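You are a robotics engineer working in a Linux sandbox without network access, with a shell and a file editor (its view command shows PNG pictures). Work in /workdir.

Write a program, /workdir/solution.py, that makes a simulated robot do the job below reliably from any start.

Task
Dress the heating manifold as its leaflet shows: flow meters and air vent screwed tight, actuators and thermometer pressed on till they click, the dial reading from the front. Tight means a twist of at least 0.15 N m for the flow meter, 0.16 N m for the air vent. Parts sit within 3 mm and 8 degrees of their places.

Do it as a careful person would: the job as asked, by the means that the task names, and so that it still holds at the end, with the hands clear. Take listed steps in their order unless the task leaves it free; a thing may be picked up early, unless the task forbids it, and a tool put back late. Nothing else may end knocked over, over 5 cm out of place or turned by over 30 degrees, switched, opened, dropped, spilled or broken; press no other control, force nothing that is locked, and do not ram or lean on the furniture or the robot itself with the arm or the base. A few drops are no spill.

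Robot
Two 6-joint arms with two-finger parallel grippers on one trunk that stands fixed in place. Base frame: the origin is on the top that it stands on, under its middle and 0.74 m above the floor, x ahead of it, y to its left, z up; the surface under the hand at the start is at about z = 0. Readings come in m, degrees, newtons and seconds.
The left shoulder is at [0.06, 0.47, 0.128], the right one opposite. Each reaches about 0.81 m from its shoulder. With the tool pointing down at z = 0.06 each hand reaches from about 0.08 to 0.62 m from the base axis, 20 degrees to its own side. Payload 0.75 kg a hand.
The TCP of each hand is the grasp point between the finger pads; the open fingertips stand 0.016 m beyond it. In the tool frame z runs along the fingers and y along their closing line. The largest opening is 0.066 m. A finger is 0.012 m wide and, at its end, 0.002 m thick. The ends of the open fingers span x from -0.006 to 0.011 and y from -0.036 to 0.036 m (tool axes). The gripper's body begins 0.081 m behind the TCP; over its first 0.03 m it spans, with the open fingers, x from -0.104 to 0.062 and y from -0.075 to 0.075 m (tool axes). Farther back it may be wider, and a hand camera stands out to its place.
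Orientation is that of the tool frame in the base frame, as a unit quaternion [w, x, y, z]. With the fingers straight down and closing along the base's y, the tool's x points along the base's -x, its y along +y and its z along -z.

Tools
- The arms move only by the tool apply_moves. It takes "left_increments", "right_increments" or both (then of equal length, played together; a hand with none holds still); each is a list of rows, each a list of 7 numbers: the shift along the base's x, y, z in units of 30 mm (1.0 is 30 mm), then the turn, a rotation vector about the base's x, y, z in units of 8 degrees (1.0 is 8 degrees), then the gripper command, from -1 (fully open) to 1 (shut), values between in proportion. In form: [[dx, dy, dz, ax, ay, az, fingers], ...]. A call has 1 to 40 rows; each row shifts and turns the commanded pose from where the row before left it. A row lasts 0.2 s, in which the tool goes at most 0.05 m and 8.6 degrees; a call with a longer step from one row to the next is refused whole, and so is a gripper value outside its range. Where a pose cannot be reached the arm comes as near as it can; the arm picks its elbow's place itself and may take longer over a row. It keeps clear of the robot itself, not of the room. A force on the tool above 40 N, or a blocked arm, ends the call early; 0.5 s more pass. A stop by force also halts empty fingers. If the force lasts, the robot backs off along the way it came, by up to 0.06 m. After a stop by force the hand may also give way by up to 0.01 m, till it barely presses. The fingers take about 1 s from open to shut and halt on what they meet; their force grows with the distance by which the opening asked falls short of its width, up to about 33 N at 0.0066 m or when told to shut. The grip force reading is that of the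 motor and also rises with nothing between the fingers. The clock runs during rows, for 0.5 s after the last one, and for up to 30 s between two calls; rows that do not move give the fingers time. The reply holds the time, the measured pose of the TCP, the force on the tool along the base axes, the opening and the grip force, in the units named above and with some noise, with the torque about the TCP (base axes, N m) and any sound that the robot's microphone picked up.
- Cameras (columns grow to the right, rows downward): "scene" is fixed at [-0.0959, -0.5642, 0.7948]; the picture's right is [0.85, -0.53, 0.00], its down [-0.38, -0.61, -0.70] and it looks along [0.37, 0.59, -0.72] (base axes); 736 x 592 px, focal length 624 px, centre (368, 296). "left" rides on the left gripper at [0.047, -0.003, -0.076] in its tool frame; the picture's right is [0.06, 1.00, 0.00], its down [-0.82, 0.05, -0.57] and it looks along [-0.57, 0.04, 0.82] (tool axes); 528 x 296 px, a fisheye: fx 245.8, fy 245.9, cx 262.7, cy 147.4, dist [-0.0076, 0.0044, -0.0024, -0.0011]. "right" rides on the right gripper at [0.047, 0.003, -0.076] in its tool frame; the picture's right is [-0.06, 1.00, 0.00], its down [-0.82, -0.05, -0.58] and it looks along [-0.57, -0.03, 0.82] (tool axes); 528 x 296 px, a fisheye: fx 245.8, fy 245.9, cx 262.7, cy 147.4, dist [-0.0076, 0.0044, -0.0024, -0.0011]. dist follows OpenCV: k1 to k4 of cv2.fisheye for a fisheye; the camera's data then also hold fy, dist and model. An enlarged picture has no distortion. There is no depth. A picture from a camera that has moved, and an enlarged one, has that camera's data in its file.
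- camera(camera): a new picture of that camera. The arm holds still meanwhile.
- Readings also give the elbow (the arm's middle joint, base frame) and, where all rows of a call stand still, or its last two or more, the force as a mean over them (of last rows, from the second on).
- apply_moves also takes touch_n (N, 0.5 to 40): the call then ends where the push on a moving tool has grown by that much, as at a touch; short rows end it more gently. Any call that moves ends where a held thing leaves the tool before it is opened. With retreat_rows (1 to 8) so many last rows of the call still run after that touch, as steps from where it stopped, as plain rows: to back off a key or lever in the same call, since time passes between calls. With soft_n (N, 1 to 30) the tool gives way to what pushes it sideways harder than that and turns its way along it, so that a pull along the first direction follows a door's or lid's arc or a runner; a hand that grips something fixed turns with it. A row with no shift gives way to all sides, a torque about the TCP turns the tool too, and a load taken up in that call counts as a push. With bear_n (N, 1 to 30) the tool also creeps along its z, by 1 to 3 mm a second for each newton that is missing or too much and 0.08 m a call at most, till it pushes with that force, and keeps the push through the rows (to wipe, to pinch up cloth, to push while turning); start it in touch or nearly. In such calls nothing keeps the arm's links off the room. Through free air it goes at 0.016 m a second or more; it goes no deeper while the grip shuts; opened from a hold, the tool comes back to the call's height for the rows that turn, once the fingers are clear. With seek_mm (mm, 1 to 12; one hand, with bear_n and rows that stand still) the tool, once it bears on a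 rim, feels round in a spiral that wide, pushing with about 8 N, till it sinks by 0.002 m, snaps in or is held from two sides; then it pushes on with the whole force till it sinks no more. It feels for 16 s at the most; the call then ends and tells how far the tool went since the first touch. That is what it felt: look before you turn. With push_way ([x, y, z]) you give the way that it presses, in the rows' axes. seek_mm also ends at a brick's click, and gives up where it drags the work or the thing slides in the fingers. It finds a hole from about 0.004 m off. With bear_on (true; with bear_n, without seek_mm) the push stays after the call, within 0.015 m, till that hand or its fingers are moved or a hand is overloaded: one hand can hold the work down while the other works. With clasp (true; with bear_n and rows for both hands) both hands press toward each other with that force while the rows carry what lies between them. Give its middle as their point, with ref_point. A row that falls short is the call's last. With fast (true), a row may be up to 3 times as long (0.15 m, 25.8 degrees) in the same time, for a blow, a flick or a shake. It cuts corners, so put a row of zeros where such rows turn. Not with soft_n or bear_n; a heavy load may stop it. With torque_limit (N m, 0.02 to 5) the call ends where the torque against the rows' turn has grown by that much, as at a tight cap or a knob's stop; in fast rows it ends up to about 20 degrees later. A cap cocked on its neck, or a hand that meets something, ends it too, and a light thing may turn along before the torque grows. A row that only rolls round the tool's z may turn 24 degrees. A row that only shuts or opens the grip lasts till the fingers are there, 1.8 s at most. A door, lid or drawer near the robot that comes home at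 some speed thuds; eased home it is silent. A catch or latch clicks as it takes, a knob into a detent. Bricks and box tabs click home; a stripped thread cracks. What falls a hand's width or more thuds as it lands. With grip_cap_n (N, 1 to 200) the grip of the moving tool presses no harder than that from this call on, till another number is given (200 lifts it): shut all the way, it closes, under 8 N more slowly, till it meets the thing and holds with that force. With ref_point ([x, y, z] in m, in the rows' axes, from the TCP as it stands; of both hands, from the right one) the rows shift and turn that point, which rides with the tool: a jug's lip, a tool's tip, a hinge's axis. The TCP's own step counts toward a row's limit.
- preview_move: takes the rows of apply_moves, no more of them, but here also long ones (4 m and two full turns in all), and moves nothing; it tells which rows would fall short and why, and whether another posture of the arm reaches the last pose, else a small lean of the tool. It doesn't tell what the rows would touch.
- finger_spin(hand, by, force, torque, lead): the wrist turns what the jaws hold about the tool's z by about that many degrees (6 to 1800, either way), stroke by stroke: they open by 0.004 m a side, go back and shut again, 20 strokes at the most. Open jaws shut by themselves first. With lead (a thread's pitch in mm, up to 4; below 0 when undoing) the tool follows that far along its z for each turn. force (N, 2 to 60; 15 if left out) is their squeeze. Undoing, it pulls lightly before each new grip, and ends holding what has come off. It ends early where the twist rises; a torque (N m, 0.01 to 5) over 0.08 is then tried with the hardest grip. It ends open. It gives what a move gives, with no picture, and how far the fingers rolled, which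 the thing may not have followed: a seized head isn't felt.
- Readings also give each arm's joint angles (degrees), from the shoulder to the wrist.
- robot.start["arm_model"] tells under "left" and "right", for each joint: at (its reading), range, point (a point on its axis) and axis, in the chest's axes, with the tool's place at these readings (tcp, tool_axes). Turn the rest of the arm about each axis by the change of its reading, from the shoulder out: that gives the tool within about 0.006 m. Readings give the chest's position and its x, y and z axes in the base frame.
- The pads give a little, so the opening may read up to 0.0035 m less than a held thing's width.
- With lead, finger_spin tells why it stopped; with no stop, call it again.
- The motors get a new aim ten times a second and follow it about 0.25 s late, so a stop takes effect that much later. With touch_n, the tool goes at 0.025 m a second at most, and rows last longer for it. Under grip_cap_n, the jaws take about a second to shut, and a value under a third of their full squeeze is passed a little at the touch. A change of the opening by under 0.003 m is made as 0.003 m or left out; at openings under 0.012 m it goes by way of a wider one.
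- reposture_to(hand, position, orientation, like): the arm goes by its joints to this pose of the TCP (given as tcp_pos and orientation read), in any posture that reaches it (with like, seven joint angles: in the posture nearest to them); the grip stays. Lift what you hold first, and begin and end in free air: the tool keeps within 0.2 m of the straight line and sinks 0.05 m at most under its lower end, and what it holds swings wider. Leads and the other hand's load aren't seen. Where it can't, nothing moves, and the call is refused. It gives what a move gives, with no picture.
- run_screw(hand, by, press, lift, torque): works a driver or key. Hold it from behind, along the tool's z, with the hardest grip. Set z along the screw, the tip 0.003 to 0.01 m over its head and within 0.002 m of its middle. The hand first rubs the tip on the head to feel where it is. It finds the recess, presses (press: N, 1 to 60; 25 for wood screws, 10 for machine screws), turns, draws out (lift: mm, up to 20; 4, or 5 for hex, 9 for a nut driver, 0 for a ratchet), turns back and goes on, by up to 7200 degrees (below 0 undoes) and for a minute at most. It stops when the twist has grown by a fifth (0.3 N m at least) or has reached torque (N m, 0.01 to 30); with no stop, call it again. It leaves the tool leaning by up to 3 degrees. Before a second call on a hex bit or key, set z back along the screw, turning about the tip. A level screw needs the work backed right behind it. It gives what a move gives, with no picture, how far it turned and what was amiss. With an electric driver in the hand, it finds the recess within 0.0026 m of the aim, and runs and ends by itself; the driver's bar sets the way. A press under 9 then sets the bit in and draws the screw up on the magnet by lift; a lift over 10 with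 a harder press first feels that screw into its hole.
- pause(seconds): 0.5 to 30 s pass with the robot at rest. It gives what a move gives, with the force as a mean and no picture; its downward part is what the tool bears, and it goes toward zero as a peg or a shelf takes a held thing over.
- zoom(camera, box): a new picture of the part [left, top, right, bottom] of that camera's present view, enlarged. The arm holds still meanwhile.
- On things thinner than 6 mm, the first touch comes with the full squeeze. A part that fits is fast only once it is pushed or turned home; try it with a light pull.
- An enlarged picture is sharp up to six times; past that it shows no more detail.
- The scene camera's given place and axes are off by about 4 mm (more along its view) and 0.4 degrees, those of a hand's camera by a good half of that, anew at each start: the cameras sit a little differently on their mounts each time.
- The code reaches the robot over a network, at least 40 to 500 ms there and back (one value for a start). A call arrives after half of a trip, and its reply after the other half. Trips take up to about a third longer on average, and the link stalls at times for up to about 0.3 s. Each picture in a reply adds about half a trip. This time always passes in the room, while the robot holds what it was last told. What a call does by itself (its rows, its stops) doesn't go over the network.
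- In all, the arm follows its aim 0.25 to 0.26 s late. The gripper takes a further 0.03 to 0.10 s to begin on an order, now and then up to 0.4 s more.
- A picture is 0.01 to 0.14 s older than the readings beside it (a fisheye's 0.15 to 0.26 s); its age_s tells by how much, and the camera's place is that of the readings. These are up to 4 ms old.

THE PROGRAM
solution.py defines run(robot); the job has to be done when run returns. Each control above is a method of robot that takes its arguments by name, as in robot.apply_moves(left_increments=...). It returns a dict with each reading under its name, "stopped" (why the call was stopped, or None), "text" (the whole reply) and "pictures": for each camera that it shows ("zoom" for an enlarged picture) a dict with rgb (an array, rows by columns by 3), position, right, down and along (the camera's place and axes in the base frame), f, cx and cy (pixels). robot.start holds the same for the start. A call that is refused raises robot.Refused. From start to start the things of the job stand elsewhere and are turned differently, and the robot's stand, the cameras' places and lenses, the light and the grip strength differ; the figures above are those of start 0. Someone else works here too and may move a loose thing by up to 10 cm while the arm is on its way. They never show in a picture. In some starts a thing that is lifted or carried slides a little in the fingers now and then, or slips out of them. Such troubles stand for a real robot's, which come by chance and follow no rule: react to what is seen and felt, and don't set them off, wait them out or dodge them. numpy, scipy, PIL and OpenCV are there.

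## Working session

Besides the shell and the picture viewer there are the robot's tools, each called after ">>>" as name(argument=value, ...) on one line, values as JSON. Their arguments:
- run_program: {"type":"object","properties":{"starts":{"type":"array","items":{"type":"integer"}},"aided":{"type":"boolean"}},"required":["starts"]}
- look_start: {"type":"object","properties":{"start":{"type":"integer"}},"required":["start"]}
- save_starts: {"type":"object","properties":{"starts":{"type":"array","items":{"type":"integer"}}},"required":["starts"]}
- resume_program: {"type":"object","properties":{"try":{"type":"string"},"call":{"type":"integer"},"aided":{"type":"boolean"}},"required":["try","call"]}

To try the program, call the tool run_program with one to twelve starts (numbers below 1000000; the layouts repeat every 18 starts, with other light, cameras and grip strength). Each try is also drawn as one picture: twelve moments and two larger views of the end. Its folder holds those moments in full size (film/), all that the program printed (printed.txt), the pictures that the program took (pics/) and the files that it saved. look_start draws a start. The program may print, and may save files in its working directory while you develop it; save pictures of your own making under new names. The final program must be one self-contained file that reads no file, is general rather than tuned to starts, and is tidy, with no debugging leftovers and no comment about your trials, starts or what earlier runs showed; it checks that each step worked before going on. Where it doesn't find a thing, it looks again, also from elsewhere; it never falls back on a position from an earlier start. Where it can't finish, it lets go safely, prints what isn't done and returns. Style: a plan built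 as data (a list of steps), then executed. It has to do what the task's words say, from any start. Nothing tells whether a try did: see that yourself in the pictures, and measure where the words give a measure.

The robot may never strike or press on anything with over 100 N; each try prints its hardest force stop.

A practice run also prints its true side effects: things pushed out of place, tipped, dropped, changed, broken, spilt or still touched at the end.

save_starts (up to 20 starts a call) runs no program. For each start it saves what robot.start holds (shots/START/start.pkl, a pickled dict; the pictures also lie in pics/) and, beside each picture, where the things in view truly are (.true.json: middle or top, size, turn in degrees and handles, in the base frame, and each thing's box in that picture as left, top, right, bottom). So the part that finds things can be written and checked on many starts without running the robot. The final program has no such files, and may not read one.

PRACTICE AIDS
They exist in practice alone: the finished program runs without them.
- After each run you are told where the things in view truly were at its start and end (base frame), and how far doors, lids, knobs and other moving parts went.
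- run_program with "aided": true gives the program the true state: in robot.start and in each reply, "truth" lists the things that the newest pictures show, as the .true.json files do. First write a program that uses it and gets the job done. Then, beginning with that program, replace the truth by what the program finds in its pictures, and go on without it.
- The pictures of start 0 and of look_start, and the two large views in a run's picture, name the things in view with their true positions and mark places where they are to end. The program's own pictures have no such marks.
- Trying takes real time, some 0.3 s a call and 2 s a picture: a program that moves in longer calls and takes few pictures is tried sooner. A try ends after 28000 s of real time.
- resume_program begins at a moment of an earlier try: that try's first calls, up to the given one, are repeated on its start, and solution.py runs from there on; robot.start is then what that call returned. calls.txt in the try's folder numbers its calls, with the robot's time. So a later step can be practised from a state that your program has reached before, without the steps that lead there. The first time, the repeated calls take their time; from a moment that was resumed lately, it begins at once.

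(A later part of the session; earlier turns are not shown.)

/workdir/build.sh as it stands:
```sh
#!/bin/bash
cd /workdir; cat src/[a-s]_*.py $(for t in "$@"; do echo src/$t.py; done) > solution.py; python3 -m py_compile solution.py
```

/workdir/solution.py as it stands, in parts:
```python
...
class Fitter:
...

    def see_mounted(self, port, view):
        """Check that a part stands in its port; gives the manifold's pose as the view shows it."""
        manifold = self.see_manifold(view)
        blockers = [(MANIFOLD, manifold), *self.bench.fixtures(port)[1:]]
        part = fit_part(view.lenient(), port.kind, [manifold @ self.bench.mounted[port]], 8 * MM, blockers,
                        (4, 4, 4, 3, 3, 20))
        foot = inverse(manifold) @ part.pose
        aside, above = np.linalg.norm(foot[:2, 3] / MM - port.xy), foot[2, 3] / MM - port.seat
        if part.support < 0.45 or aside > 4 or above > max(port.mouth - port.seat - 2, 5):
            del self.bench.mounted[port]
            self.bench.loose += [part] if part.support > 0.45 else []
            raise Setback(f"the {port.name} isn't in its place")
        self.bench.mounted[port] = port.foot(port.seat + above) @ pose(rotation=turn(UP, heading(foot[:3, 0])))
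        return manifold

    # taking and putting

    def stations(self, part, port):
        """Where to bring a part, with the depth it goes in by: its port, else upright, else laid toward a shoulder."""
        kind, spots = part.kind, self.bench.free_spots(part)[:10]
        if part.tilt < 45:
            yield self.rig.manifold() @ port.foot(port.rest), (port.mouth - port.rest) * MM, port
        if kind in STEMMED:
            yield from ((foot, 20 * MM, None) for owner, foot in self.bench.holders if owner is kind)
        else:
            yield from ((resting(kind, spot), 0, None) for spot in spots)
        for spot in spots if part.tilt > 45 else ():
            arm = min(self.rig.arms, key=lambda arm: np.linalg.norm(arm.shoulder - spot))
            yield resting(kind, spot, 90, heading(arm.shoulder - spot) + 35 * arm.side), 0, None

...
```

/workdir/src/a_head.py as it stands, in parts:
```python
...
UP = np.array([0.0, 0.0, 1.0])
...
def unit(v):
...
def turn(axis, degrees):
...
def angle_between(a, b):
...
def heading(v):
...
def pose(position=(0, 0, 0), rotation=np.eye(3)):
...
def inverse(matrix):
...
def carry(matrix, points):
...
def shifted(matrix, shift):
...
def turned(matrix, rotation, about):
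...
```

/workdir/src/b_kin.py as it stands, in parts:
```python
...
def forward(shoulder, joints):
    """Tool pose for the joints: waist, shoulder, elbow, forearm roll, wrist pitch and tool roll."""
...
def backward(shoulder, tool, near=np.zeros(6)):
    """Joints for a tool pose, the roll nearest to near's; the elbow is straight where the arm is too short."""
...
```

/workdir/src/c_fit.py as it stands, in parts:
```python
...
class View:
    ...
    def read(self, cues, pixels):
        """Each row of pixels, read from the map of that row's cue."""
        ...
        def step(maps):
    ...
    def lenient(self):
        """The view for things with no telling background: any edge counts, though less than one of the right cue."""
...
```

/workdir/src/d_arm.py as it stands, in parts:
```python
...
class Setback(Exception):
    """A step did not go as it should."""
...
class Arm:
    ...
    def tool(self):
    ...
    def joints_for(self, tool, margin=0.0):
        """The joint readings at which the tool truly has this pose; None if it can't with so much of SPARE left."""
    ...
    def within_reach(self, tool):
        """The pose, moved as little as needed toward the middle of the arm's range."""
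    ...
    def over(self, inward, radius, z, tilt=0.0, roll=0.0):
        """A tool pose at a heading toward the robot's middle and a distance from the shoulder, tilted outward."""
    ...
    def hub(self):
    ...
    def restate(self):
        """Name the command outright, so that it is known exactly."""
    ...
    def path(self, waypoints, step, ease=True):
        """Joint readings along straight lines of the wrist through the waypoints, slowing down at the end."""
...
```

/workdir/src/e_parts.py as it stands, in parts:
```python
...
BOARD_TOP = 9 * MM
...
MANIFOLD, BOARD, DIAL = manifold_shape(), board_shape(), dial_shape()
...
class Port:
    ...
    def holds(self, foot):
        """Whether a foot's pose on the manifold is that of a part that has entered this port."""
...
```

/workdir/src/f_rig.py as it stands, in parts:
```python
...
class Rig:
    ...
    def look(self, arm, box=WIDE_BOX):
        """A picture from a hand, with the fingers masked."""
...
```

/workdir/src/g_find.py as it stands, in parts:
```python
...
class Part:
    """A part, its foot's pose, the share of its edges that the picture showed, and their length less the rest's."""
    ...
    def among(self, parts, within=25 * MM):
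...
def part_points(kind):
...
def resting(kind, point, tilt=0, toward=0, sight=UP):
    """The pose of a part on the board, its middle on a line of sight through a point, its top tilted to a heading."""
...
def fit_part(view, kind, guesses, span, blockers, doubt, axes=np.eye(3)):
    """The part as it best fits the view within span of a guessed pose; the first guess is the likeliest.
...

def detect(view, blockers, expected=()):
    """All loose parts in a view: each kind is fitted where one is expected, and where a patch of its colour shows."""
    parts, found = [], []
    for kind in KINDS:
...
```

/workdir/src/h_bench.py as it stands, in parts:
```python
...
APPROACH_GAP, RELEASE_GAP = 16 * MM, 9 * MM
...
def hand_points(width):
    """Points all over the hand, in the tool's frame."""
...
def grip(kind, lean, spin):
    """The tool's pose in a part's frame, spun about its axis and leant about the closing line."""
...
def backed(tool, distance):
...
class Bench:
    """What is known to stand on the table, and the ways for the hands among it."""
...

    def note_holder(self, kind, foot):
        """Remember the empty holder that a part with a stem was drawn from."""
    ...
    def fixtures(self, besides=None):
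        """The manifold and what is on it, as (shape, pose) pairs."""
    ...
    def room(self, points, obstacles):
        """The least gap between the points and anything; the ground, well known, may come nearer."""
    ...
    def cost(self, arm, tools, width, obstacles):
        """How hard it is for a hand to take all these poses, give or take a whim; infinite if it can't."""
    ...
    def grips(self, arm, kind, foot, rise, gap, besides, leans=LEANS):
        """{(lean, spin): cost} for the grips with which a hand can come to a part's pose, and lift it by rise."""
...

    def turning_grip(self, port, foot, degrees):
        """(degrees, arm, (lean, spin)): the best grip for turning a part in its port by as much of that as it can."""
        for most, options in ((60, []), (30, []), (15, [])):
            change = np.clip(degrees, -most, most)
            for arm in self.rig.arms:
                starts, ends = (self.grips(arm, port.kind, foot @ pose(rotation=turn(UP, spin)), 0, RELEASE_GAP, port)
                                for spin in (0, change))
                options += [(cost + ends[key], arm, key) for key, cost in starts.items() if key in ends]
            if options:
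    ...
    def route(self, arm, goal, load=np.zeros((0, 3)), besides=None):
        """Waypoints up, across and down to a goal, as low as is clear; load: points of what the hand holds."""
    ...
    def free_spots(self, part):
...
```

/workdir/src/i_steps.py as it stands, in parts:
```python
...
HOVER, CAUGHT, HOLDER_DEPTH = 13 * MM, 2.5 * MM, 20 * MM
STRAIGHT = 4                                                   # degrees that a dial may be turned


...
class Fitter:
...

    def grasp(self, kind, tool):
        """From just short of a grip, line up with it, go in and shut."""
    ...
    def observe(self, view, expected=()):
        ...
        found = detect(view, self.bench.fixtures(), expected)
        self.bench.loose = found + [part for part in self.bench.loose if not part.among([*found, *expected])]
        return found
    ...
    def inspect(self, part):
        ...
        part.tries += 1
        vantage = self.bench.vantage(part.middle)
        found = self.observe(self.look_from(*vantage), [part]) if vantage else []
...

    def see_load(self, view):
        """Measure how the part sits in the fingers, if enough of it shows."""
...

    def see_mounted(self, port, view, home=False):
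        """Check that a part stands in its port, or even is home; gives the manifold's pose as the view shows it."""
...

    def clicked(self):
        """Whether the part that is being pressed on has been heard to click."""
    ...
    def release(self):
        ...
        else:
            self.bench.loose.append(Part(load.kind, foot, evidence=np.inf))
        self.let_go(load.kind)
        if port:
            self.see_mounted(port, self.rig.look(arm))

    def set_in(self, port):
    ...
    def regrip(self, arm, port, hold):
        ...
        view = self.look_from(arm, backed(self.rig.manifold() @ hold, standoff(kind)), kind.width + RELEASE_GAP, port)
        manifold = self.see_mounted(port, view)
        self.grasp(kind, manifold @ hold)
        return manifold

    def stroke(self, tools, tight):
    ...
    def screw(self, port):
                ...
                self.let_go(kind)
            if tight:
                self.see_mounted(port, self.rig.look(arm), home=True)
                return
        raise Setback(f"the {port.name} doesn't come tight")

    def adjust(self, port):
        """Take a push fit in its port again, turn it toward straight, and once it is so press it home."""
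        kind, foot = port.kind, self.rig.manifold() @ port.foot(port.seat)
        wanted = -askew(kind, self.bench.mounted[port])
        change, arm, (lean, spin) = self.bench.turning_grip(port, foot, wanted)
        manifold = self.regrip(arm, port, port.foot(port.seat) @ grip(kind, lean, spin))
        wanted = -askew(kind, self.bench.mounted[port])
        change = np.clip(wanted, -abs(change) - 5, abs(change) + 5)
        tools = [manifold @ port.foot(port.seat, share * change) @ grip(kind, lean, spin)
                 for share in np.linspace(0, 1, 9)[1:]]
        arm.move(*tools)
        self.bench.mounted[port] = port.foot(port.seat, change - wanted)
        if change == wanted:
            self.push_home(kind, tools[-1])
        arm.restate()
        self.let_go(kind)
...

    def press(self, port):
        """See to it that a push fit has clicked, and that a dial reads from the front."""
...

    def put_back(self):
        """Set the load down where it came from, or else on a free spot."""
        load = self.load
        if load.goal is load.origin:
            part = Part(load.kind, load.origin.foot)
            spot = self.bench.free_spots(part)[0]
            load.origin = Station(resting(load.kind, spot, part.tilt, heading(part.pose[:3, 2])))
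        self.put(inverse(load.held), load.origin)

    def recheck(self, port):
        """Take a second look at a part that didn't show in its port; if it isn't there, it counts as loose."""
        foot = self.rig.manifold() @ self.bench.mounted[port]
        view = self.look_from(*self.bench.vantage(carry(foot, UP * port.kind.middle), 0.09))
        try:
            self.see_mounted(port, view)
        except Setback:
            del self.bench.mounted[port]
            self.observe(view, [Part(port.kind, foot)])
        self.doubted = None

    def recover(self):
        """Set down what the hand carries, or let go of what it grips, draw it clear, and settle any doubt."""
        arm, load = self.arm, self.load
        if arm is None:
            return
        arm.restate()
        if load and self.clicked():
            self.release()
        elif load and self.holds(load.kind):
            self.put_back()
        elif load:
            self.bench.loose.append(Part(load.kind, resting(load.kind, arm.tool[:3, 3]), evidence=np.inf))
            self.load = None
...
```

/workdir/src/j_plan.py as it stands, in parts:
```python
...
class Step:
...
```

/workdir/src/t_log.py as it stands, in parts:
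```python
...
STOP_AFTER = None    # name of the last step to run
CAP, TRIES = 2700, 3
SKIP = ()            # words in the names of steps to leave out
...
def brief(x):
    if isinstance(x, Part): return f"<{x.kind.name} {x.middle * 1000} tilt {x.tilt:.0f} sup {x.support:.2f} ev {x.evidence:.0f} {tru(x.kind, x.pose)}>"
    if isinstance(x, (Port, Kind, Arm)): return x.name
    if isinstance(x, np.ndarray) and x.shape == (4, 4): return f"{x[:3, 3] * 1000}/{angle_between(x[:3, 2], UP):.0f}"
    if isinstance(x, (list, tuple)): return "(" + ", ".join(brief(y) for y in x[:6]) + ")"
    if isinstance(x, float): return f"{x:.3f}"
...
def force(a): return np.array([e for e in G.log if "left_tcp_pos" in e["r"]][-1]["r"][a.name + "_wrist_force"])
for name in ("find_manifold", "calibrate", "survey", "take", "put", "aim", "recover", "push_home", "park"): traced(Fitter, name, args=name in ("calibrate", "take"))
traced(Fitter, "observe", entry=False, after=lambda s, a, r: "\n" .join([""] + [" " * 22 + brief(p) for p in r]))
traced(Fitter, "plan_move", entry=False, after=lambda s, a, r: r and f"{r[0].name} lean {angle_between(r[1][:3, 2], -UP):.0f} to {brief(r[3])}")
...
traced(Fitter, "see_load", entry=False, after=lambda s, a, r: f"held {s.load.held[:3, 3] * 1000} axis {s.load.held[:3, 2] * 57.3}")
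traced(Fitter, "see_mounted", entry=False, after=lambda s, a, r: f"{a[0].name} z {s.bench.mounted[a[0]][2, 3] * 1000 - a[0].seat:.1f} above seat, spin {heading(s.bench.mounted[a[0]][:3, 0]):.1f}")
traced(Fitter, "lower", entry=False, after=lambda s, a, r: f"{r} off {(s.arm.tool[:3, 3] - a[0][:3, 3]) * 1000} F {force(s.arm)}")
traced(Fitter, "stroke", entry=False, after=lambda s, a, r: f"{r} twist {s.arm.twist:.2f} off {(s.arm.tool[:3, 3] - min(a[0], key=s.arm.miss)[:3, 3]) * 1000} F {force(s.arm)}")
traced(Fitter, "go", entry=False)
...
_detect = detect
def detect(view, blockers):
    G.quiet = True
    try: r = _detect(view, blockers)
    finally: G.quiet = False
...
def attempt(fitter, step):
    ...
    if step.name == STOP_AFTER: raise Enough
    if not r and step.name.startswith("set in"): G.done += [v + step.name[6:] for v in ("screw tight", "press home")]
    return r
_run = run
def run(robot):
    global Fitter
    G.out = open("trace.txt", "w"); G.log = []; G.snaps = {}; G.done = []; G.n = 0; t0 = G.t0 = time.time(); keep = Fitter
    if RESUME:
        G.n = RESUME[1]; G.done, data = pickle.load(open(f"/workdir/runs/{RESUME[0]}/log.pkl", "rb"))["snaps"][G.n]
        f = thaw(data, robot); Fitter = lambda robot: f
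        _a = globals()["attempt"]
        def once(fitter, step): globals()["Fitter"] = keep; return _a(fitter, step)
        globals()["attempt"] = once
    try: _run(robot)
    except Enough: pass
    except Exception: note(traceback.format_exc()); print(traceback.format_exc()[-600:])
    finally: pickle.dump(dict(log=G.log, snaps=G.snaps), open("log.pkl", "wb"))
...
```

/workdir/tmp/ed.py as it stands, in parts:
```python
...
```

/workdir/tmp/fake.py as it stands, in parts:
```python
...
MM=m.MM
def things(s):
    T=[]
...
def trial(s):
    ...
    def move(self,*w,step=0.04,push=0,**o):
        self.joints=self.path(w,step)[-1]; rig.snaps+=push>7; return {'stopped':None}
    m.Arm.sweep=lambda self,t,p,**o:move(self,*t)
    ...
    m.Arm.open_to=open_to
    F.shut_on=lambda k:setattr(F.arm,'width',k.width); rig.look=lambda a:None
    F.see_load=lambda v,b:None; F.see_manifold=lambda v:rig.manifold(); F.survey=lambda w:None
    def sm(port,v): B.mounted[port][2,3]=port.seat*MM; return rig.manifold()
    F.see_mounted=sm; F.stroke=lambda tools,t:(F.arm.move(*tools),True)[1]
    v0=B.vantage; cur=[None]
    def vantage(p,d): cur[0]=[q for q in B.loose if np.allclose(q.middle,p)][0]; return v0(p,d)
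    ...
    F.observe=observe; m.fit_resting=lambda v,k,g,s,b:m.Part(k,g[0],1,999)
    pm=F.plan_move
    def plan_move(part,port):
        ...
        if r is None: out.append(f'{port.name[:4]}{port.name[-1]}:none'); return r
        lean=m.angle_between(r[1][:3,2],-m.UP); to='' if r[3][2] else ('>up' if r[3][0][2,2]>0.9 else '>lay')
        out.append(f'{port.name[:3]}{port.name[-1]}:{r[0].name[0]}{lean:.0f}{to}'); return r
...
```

```bash
cd /workdir/tmp && python3 - <<'E'
from ed import *
between('i_steps','    def see_mounted(','    def clicked(','''    def see_mounted(self, port, view):
        """Measure how a part stands in its port; gives its height over its seat (mm), or None if it doesn't show."""
        manifold, known = self.see_manifold(view), self.bench.mounted[port]
        guesses = [manifold @ port.foot(height, heading(known[:3, 0]))
                   for height in np.linspace(port.seat, port.rest, 1 + round((port.rest - port.seat) / 3))]
        part = fit_part(view.lenient(), port.kind, guesses, 8 * MM,
                        [(MANIFOLD, manifold), *self.bench.fixtures(port)[1:]], (1.5, 1.5, 3, 2, 2, 20))
        foot = inverse(manifold) @ part.pose
        if part.support < 0.5 or not port.holds(foot):
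            return None
        self.bench.mounted[port] = port.foot(foot[2, 3] / MM, heading(foot[:3, 0]))
        return foot[2, 3] / MM - port.seat

    def measure(self, port, highest=np.inf):
        """See a part in its port from where the hand is, and from elsewhere if it doesn't show or seems too high."""
        height = self.see_mounted(port, self.rig.look(self.arm))
        if height is None or height > highest:
            view = self.look_at(carry(self.rig.manifold() @ self.bench.mounted[port], UP * port.kind.middle), 0.09)
            height = self.see_mounted(port, view) if view else height
        return height

    def confirm(self, port):
        """Check that a part stands in its port; if it doesn't, it counts as loose again."""
        self.doubted = None
        if self.measure(port) is None and not self.clicked():
            self.bench.note_loose(port.kind, self.rig.manifold() @ self.bench.mounted.pop(port))
            raise Setback(f"the {port.name} isn't in its place")

''')
sub('i_steps','''    def grasp(self''','''    def look_at(self, point, nearest=0.13):
        """A close view of a point from above, or None if no hand can take one."""
        vantage = self.bench.vantage(point, nearest)
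        return vantage and self.look_from(*vantage)

    def grasp(self''')
sub('i_steps','''        self.bench.loose = found + [part''','''        for new in found:
            new.tries = max((part.tries for part in self.bench.loose if part.among([new])), default=0)
        self.bench.loose = found + [part''')
between('i_steps','''        vantage = self.bench.vantage(part.middle)''','    def see_load(','''        view = self.look_at(part.middle)
        found = self.observe(view, [part]) if view else []
        return min((new for new in found if new.kind is part.kind and new.among([part], 0.12)), default=None,
                   key=lambda new: np.linalg.norm(new.middle - part.middle))

''')
sub('i_steps','''            self.bench.loose.append(Part(load.kind, foot, evidence=np.inf))
        self.let_go(load.kind)
        if port:
            self.see_mounted(port, self.rig.look(arm))
''','''            self.bench.note_loose(load.kind, foot)
        self.let_go(load.kind)
        if port:
            self.confirm(port)
''')
sub('i_steps','''        manifold = self.see_mounted(port, view)
        self.grasp(kind, manifold @ hold)
        return manifold
''','''        manifold, self.doubted = self.see_manifold(view), port
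        self.grasp(kind, manifold @ hold)
        self.doubted = None
        return manifold
''')
sub('i_steps','''            if tight:
                self.see_mounted(port, self.rig.look(arm), home=True)
                return
''','''            if tight and (self.measure(port, HOME) or 0) > HOME:
                raise Setback(f"the {port.name} binds before it is home")
            if tight:
                return
''')
sub('i_steps','''STRAIGHT = 4                                                   # degrees that a dial may be turned
''','''HOME, STRAIGHT = 3, 4                                          # mm over a seat; degrees that a dial may be turned
''')
between('i_steps','    def adjust(','    def press(','''    def adjust(self, port):
        """Take a push fit in its port again, turn it toward straight, and once it is so press it home."""
        kind, wanted = port.kind, -askew(port.kind, self.bench.mounted[port])
        change, arm, key = self.bench.turning_grip(port, wanted)
        manifold = self.regrip(arm, port, port.foot(port.seat) @ grip(kind, *key))
        tools = [manifold @ port.foot(port.seat, spin) @ grip(kind, *key) for spin in np.linspace(0, change, 9)[1:]]
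        arm.move(*tools)
        self.bench.mounted[port] = port.foot(port.seat, change - wanted)
        if change == wanted:
            self.push_home(kind, tools[-1])
        arm.restate()
        self.let_go(kind)
        self.confirm(port)

''')
between('i_steps','    def put_back(',None,'''    def put_back(self):
        """Set the load down where it came from, or else, turned as it was there, on a free spot."""
        load, hold, foot = self.load, inverse(self.load.held), self.load.origin.foot
        under = [*foot[:2, 3], carry(foot, part_points(load.kind))[:, 2].min()]
        stations = [load.origin] * (load.goal is not load.origin) + [
            Station(shifted(foot, np.array([*spot[:2], BOARD_TOP]) - under))
            for spot in self.bench.free_spots(Part(load.kind, foot))]
        obstacles = self.bench.obstacles()
        self.put(hold, next((station for station in stations if np.isfinite(
            self.bench.cost(self.arm, [station.foot @ hold], load.kind.width + RELEASE_GAP, obstacles))), load.origin))

    def recover(self):
        """Set down what the hand carries, or let go of what it grips, draw it clear, and settle any doubt."""
        arm, load = self.arm, self.load
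        if arm is None:
            return
        arm.restate()
        if load and self.clicked():
            self.release()
        elif load and self.holds(load.kind):
            self.put_back()
        elif load:
            self.bench.note_loose(load.kind, resting(load.kind, arm.tool[:3, 3]))
            self.load = None
        if arm.fingers > 0.9:
            arm.open_to(arm.width + RELEASE_GAP)
            arm.move(arm.within_reach(backed(arm.tool, 0.04 * (arm.tool[2, 3] < 0.17))), step=0.01)
        if self.doubted:
            self.confirm(self.doubted)


''')
sub('h_bench','''    def note_holder(self''','''    def note_loose(self, kind, foot):
        """Remember where a part was left, or may have fallen; it is the next to be looked at."""
        self.loose.append(Part(kind, foot, evidence=np.inf))

    def note_holder(self''')
sub('h_bench','''    def turning_grip(self, port, foot, degrees):
        """(degrees, arm, (lean, spin)): the best grip for turning a part in its port by as much of that as it can."""
        for most, options in ((60, []), (30, []), (15, [])):
            change = np.clip(degrees, -most, most)
            for arm in self.rig.arms:
                starts, ends = (self.grips(arm, port.kind, foot @ pose(rotation=turn(UP, spin)), 0, RELEASE_GAP, port)
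                                for spin in (0, change))
''','''    def turning_grip(self, port, degrees):
        """(degrees, arm, (lean, spin)): the best grip for turning a part in its port by as much of that as it can."""
        for most in (60, 30, 15):
            change, options = np.clip(degrees, -most, most), []
            for arm in self.rig.arms:
                starts, ends = (self.grips(arm, port.kind, self.rig.manifold() @ port.foot(port.seat, spin), 0,
                                           RELEASE_GAP, port) for spin in (0, change))
''')
# harness
between('t_log','for name in ("find_manifold"','traced(Fitter, "observe"','''for name in ("find_manifold", "calibrate", "survey", "inspect", "take", "put", "aim", "recover", "put_back", "adjust", "park"): traced(Fitter, name, args=name in ("calibrate", "take", "inspect"))
traced(Fitter, "push_home", entry=False, after=lambda s, a, r: f"{r} off {(s.arm.tool[:3, 3] - a[1][:3, 3]) * 1000} F {force(s.arm)}")
traced(Fitter, "entered", entry=False, after=lambda s, a, r: f"{r} foot {(inverse(s.rig.manifold()) @ s.arm.tool @ s.load.held)[:3, 3] * 1000 - [*a[0].xy, a[0].rest]}")
traced(Fitter, "sink", entry=False, after=lambda s, a, r: f"{r} off {(s.arm.tool[:3, 3] - a[0][:3, 3]) * 1000} F {force(s.arm)}")
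''')
sub('t_log','''f"{a[0].name} z {s.bench.mounted[a[0]][2, 3] * 1000 - a[0].seat:.1f} above seat, spin''','''f"{a[0].name} {brief(r)} above seat, spin''')
sub('t_log','''traced(Fitter, "lower", entry=False, after=lambda s, a, r: f"{r} off {(s.arm.tool[:3, 3] - a[0][:3, 3]) * 1000} F {force(s.arm)}")
''','''traced(Fitter, "lower", entry=False, after=lambda s, a, r: f"{r}")
''')
sub('t_log','''    if isinstance(x, (Port, Kind, Arm)): return x.name
''','''    if isinstance(x, (Port, Kind, Arm)): return x.name
    if isinstance(x, Station): return brief(x.foot) + (" port" if x.port else f" depth {x.depth}")
''')
sub('t_log','''def detect(view, blockers):
    G.quiet = True
    try: r = _detect(view, blockers)''','''def detect(view, blockers, expected=()):
    G.quiet = True
    try: r = _detect(view, blockers, expected)''')
sub('t_log','''    if not r and step.name.startswith("set in"): G.done += [v + step.name[6:] for v in ("screw tight", "press home")]
    return r
''','''    if not r and step.name.startswith("set in"): G.done += [v + step.name[6:] for v in ("screw tight", "press home")]
    if not r and step.arguments and isinstance(step.arguments[0], Port) and GO_ON:
        print("FAILED", step.name); fitter.pressed = set(range(fitter.rig.clicks))
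        return _attempt(fitter, Step("let go", fitter.recover))
    return r
_put = Fitter.put
def put(self, hold, station):
    if G.drop.get(self.load.kind.name) and station.port:
        G.drop[self.load.kind.name] -= 1; arm = self.arm; rng = np.random.default_rng(G.n)
        way = self.bench.route(arm, shifted(station.foot @ hold, (station.depth + HOVER) * UP), carry(self.load.held, part_points(self.load.kind)))
        arm.move(way[0], shifted(way[0], unit(way[1][:3, 3] - way[0][:3, 3]) * rng.uniform(0, 0.06)))
        arm.open_to(arm.width + 8 * MM); arm.open_to(0); note("PRACTICE DROP"); raise Setback("practice drop")
    return _put(self, hold, station)
Fitter.put = put
''')
sub('t_log','CAP, TRIES = 2700, 3','''CAP, TRIES = 3300, 5
GO_ON = True         # go on after a failed step
DROP = {}            # practice drops: {kind name: how many}''')
sub('t_log','G.done = []; G.n = 0;','G.done = []; G.drop = dict(DROP); G.n = 0;')
E
python3 - <<'E'
import re
p='/workdir/tmp/fake.py'; s=open(p).read()
s=s.replace("rig.snaps+=push>7","rig.clicks+=push>7")
s=s.replace("F.see_load=lambda v,b:None; F.see_manifold=lambda v:rig.manifold(); F.survey=lambda w:None","F.see_load=lambda v:None; F.see_manifold=lambda v:rig.manifold(); F.search=lambda:iter([0])")
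s=s.replace("rig.look=lambda a:None","rig.look=lambda a:V")
s=s.replace("def sm(port,v): B.mounted[port][2,3]=port.seat*MM; return rig.manifold()","def sm(port,v): B.mounted[port][2,3]=port.seat*MM; return 0.0")
a=s.index("    v0=B.vantage"); b=s.index("    pm=F.plan_move")
s=s[:a]+"    F.observe=lambda v,e=():list(e); m.fit_resting=lambda v,k,g,s,b:m.Part(k,g[0],1,999)\n"+s[b:]
s=s.replace("to='' if r[3][2] else ('>up' if r[3][0][2,2]>0.9 else '>lay')","to='' if r[3].port else ('>up' if r[3].foot[2,2]>0.9 else '>lay')")
s=s.replace("def things(s):","class V: pose=m.pose([0.3,0,0.3])\ndef things(s):")
open(p,'w').write(s)
E
cd /workdir && ./build.sh t_log && cd tmp && OMP_NUM_THREADS=1 timeout 550 python3 fake.py 2>&1 | cut -c1-420
```

```text
0: 15s flo3:r16 (l0 310) flo2:r16 (l0 310) flo1:r16 (l0 310) airt:r24 (l16 90) ada3:l16 ada2:l8 ada1:l16 act3:l16 act2:l8 act1:l48>up act1:l0 ther:r0
1: 16s flo1:r16 (l0 310) flo2:r8 (r0 310) flo3:r0 (r0 310) airt:r0 (r0 310) ada3:l16 ada2:l0 ada1:l0 act3:l16 act2:l8 act1:l48>up act1:l0 ther:r0
2: 14s flo3:r24 (l0 310) flo2:r24 (l0 310) flo1:r16 (l0 310) airt:r32 (l8 130) ada3:l8 ada2:l8 ada1:l0 act3:l8 act2:l8 act1:l48>up act1:l0 ther:r16
3: 14s flo3:r24 (l0 310) flo2:r24 (l0 310) flo1:r16 (l0 310) airt:r40 (l0 310) ada3:l8 ada2:l0 ada1:l32 act3:l48>up act3:l16 act2:l48>up act2:l8 act1:l48>up act1:l0 ther:r16
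4: 21s flo1:r16 (l0 310) flo2:r8 (r8 110) flo3:r0 (r0 310) airt:r0 (r0 310) ada3:l8 ada2:l0 ada1:l0 act3:l16 act2:l48>up act2:l0 act1:l90>lay act1:l48>up act1:l0 ther:r0
5: 20s flo1:r0 (r0 310) flo2:r0 (r0 310) flo3:r0 (r0 310) airt:r0 (r0 310) ada3:l32 ada2:l16 ada1:l8 act3:l32 act2:l24 act1:l40>up act1:l8 ther:r0
6: 19s flo3:r8 (r8 140) flo2:r0 (l0 310) flo1:r0 (l0 310) airt:r16 (l16 100) ada3:l24 ada2:l24 ada1:l16 act3:l32 act2:l24 act1:l48>up act1:l24 ther:r0
7: 19s flo1:r16 (l8 130) flo2:r8 (r8 140) flo3:r0 (r0 310) airt:r0 (r0 310) ada3:l16 ada2:l0 ada1:l8 act3:l16 act2:l0 act1:l48>up act1:l0 ther:r0
8: 18s flo1:r16 (l0 310) flo2:r8 (r8 130) flo3:r0 (r0 310) airt:r0 (r0 310) ada3:l8 ada2:l0 ada1:l0 act3:l16 act2:l0 act1:l0 ther:r0
9: 19s flo1:r0 (r0 310) flo2:r0 (r0 310) flo3:r0 (r0 310) airt:r0 (r0 310) ada1:l8 ada2:l0 ada3:l0 act1:l8 act2:l8 act3:l48>up act3:l40>up act3:l0 ther:r0
     set in the actuator 3: the left hand has no clear way to [0.39 0.31 0.05]
10: 21s flo1:r0 (r0 310) flo2:r0 (r0 310) flo3:r0 (r0 310) airt:r0 (r0 310) ada3:r0 ada2:l24 ada1:l8 act3:l40 act2:l40>up act2:l24 act1:l90>lay act1:l48>up act1:l8 ther:r0
11: 19s flo1:r8 (r8 120) flo2:r0 (r0 310) flo3:r0 (l0 310) airt:r0 (r0 310) ada1:l0 ada2:l0 ada3:l0 act1:l0 act2:l0 act3:l0 ther:r8
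12: 18s flo1:r24 (l0 310) flo2:r8 (r16 130) flo3:r0 (r0 310) airt:r0 (r0 310) ada3:l16 ada2:l8 ada1:l8 act3:l16 act2:l0 act1:l48>up act1:l0 ther:r0
13: 19s flo1:r0 (r0 310) flo2:r0 (r0 310) flo3:r0 (r0 310) airt:r0 (r0 310) ada1:l8 ada2:l24 ada3:l0 act1:l48>up act1:l8 act2:l48>up act2:l0 act3:l48>up act3:l0 ther:r0
14: 19s flo1:r16 (l0 310) flo2:r8 (r8 150) flo3:r0 (r0 310) airt:r0 (r0 310) ada3:l8 ada2:l0 ada1:l0 act3:l16 act2:l0 act1:l48>up act1:l0 ther:r0
15: 19s flo1:r16 (l0 310) flo2:r8 (r8 150) flo3:r0 (r0 310) airt:r0 (r0 310) ada3:l8 ada2:l0 ada1:l16 act3:l16 act2:l0 act1:l48>up act1:l0 ther:r0
16: 19s flo3:r8 (l8 150) flo2:r8 (l0 310) flo1:r0 (l0 310) airt:r24 (l16 120) ada3:l24 ada2:r8 ada1:l16 act3:l24 act2:l48>up act2:l24 act1:l48>up act1:l16 ther:r8
17: 16s flo1:r24 (l0 310) flo2:r8 (r16 130) flo3:r0 (r0 310) airt:r0 (r0 310) ada3:l16 ada2:l0 ada1:l24 act3:l48>up act3:l16 act2:l90>lay act2:l48>up
     set in the actuator 2: the left hand has no clear way to [0.39 0.34 0.17]
     set in the actuator 2: the left hand has no clear way to [0.38 0.21 0.16]
     set in the actuator 2: the left hand has no clear way to [0.34 0.21 0.16]
     set in the actuator 2: the left hand has no clear way to [0.39 0.24 0.16]
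   UNDONE ['set in the actuator 2', 'press home the actuator 2', 'set in the actuator 1', 'press home the actuator 1', 'set in the thermometer', 'press home the thermometer']
```

```bash
cd /workdir/tmp && cat > dbg1.py <<'E'
from fake import *
import fake
r0=m.Bench.route
def route(self,arm,goal,load=np.zeros((0,3)),besides=None):
    try: return r0(self,arm,goal,load,besides)
    except m.Setback:
        o=sys.stderr
        np.set_printoptions(precision=1,suppress=True,linewidth=200)
        print('start',arm.tool[:3,3]*1000,arm.joints,'goal',goal[:3,3]*1000,arm.joints_for(goal),len(load),file=o)
        obstacles, points = self.obstacles(besides), np.vstack([m.hand_points(round(arm.width, 3)), load])
        def sweep(path): return np.vstack([m.carry(m.forward(arm.shoulder + arm.errors[6:9], j + arm.errors[:6]), points) for j in path])
        start=arm.tool
        for via,height in m.product(([], [arm.hub]), np.arange(max(start[2, 3], goal[2, 3]), 0.33, 0.03)):
            way = [arm.within_reach(m.shifted(tool, m.UP * (height - tool[2, 3]))) for tool in (start, *via, goal)] + [goal]
            if any(arm.joints_for(t) is None for t in way): print(len(via),round(height,3),'unreach',[m.backward(arm.shoulder,t) for t in way if arm.joints_for(t) is None],file=o); continue
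            up, most, whole = (arm.path(way[:count], 0.015, ease=False) for count in (1, -1, len(way)))
            across = sweep(most[len(up) - 1:])
            print(len(via),round(height,3),'floor',round(across[:,2].min(),3),'across',round(self.room(across,obstacles)*1000,1),'ends',round(self.room(sweep(whole[1:len(up)] + whole[len(most):]), obstacles)*1000,1),[t[:3,3]*1000 for t in way],file=o)
        raise SystemExit
m.Bench.route=route
trial(int(sys.argv[1]))
E
OMP_NUM_THREADS=1 python3 dbg1.py 17 2>&1 | cut -c1-220 & OMP_NUM_THREADS=1 python3 dbg1.py 9 2>&1 | cut -c1-220 > /tmp/9.txt; wait; cat /tmp/9.txt
```

```text
start [409.7 305.8  66.1] [-34.8  40.3  72.8  19.7 111.4  24. ] goal [390.  340.  164.5] [-21.6   0.3 101.7  -0.2  78.5   7.6] 0
0 0.165 unreach [array([-34.6,  34.3,  64.1,  22.7, 124.5,  31. ])]
0 0.195 unreach [array([-34.6,  33.5,  59.6,  24.3, 129.3,  33.6])]
0 0.225 unreach [array([-34.6,  33.5,  54. ,  26.5, 134.5,  36.8])]
0 0.255 unreach [array([-34.6,  34.4,  46.7,  29.8, 140.1,  41.3])]
0 0.285 unreach [array([-34.6,  36.9,  36.4,  35.4, 146.7,  48.3])]
0 0.315 unreach [array([-34.6,  46.8,  11.3,  56.1, 157.5,  71.6])]
1 0.165 unreach [array([-34.6,  34.3,  64.1,  22.7, 124.5,  31. ])]
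1 0.195 unreach [array([-34.6,  33.5,  59.6,  24.3, 129.3,  33.6])]
1 0.225 unreach [array([-34.6,  33.5,  54. ,  26.5, 134.5,  36.8])]
1 0.255 unreach [array([-34.6,  34.4,  46.7,  29.8, 140.1,  41.3])]
1 0.285 unreach [array([-34.6,  36.9,  36.4,  35.4, 146.7,  48.3])]
1 0.315 unreach [array([-34.6,  46.8,  11.3,  56.1, 157.5,  71.6])]
start [368.2 328.3  64.8] [ -3.6  15.1 113.7 -39.7  75.5 131.4] goal [384.9 307.5  53.8] [-36.2  37.4  80.7  18.1 107.   20.9] 108
0 0.065 floor 0.002 across -9.7 ends 22.4 [array([368.2, 328.3,  64.8]), array([384.9, 307.5,  64.8]), array([384.9, 307.5,  53.8])]
0 0.095 floor 0.031 across 34.4 ends 22.4 [array([368.2, 328.3,  94.8]), array([384.9, 307.5,  94.8]), array([384.9, 307.5,  53.8])]
0 0.125 floor 0.059 across 40.0 ends 22.4 [array([368.2, 328.3, 124.8]), array([384.9, 307.5, 124.8]), array([384.9, 307.5,  53.8])]
0 0.155 floor 0.087 across 40.0 ends 22.4 [array([368.2, 328.3, 154.8]), array([384.9, 307.5, 154.8]), array([384.9, 307.5,  53.8])]
0 0.185 unreach [array([-36.1,  28.8,  69.5,  21.6, 125.1,  29.4])]
0 0.215 unreach [array([-36.1,  28.1,  64.8,  23.2, 130.1,  31.9])]
0 0.245 unreach [array([-36.1,  28.1,  59.1,  25.3, 135.3,  35.1])]
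0 0.275 unreach [array([-36.1,  29. ,  52. ,  28.5, 140.9,  39.4])]
0 0.305 unreach [array([-36.1,  31.1,  42.6,  33.8, 147.2,  45.8])]
1 0.065 floor 0.007 across -4.3 ends 22.4 [array([368.2, 328.3,  64.8]), array([320.6, 251.4,  64.8]), array([384.9, 307.5,  64.8]), array([384.9, 307.5,  53.8])]
1 0.095 floor 0.037 across 34.4 ends 22.4 [array([368.2, 328.3,  94.8]), array([320.6, 251.4,  94.8]), array([384.9, 307.5,  94.8]), array([384.9, 307.5,  53.8])]
1 0.125 floor 0.067 across 40.0 ends 22.4 [array([368.2, 328.3, 124.8]), array([320.6, 251.4, 124.8]), array([384.9, 307.5, 124.8]), array([384.9, 307.5,  53.8])]
1 0.155 floor 0.097 across 40.0 ends 22.4 [array([368.2, 328.3, 154.8]), array([320.6, 251.4, 154.8]), array([384.9, 307.5, 154.8]), array([384.9, 307.5,  53.8])]
1 0.185 unreach [array([-36.1,  28.8,  69.5,  21.6, 125.1,  29.4])]
1 0.215 unreach [array([-36.1,  28.1,  64.8,  23.2, 130.1,  31.9])]
1 0.245 unreach [array([-36.1,  28.1,  59.1,  25.3, 135.3,  35.1])]
1 0.275 unreach [array([-36.1,  29. ,  52. ,  28.5, 140.9,  39.4])]
1 0.305 unreach [array([-36.1,  31.1,  42.6,  33.8, 147.2,  45.8])]
```

```bash
cd /workdir/tmp && python3 - <<'E'
from ed import *
between('d_arm','    def within_reach(','    def over(','''    def within_reach(self, tool):
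        """The pose, moved toward the middle of the arm's range or set more upright, as little as needed."""
        way, tilt = unit((self.hub[:3, 3] - tool[:3, 3]) * [1, 1, 0]), angle_between(tool[:3, 2], -UP)
        for step in range(20):
            righting = turn(np.cross(tool[:3, 2], -UP), min(2 * step, tilt))
            for option in (shifted(tool, 0.01 * step * way), turned(tool, righting, tool[:3, 3])):
                if self.joints_for(option, 0.6) is not None:
                    return option
        return tool

''')
E
OMP_NUM_THREADS=1 timeout 550 python3 fake.py 9 17 109 117 209 217 103 113 104 110 2>&1 | cut -c1-420
```

```text
9: 20s flo1:r0 (r0 310) flo2:r0 (r0 310) flo3:r0 (r0 310) airt:r0 (r0 310) ada1:l8 ada2:l0 ada3:l0 act1:l8 act2:l8 act3:l48>up act3:l0 ther:r0
17: 21s flo1:r24 (l0 310) flo2:r8 (r16 130) flo3:r0 (r0 310) airt:r0 (r0 310) ada3:l16 ada2:l0 ada1:l24 act3:l48>up act3:l16 act2:l90>lay act2:l48>up act2:l0 act1:l48>up act1:l0 ther:r0
9: 19s flo1:r0 (r0 310) flo2:r0 (r0 310) flo3:r0 (r0 310) airt:r0 (r0 310) ada1:l8 ada2:l0 ada3:l0 act1:l8 act2:l8 act3:l90>lay act3:l48>up act3:l0 ther:r8
17: 19s flo1:r24 (l0 310) flo2:r8 (r16 130) flo3:r0 (r0 310) airt:r0 (r0 310) ada3:l16 ada2:l0 ada1:l24 act3:l48>up act3:l16 act2:l48>up act2:l0 act1:l90>lay act1:l48>up act1:l0 ther:r0
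9: 19s flo1:r0 (r0 310) flo2:r0 (r0 310) flo3:r0 (r0 310) airt:r0 (r0 310) ada1:l8 ada2:l0 ada3:l0 act1:l8 act2:l8 act3:l48>up act3:l0 ther:r8
17: 21s flo1:r24 (l0 310) flo2:r8 (r16 130) flo3:r0 (r0 310) airt:r0 (r0 310) ada3:l16 ada2:l0 ada1:l24 act3:l48>up act3:l16 act2:l90>lay act2:l48>up act2:l0 act1:l90>lay act1:l48>up act1:l0 ther:r0
3: 20s flo3:r24 (l0 310) flo2:r24 (l0 310) flo1:r16 (l0 310) airt:r40 (l0 310) ada3:l8 ada2:l0 ada1:l32 act3:l90>lay act3:l48>up act3:l16 act2:l40>up act2:l8 act1:l48>up act1:l0 ther:r16
13: 20s flo1:r0 (r0 310) flo2:r0 (r0 310) flo3:r0 (r0 310) airt:r0 (r0 310) ada1:l8 ada2:l24 ada3:l0 act1:l90>lay act1:l48>up act1:l8 act2:l40>up act2:l0 act3:l48>up act3:l0 ther:r0
4: 19s flo1:r16 (l0 310) flo2:r8 (r8 110) flo3:r0 (r0 310) airt:r0 (r0 310) ada3:l8 ada2:l0 ada1:l0 act3:l16 act2:l48>up act2:l0 act1:l40>up act1:l0 ther:r0
10: 19s flo1:r0 (r0 310) flo2:r0 (r0 310) flo3:r0 (r0 310) airt:r0 (r0 310) ada3:r8 ada2:l24 ada1:l8 act3:l40 act2:l48>up act2:l24 act1:l48>up act1:l8 ther:r0
```

```bash
cd /workdir && ./build.sh t_log && python3 -m pyflakes solution.py 2>&1 | head
```

```text
python3.13: No module named pyflakes
```

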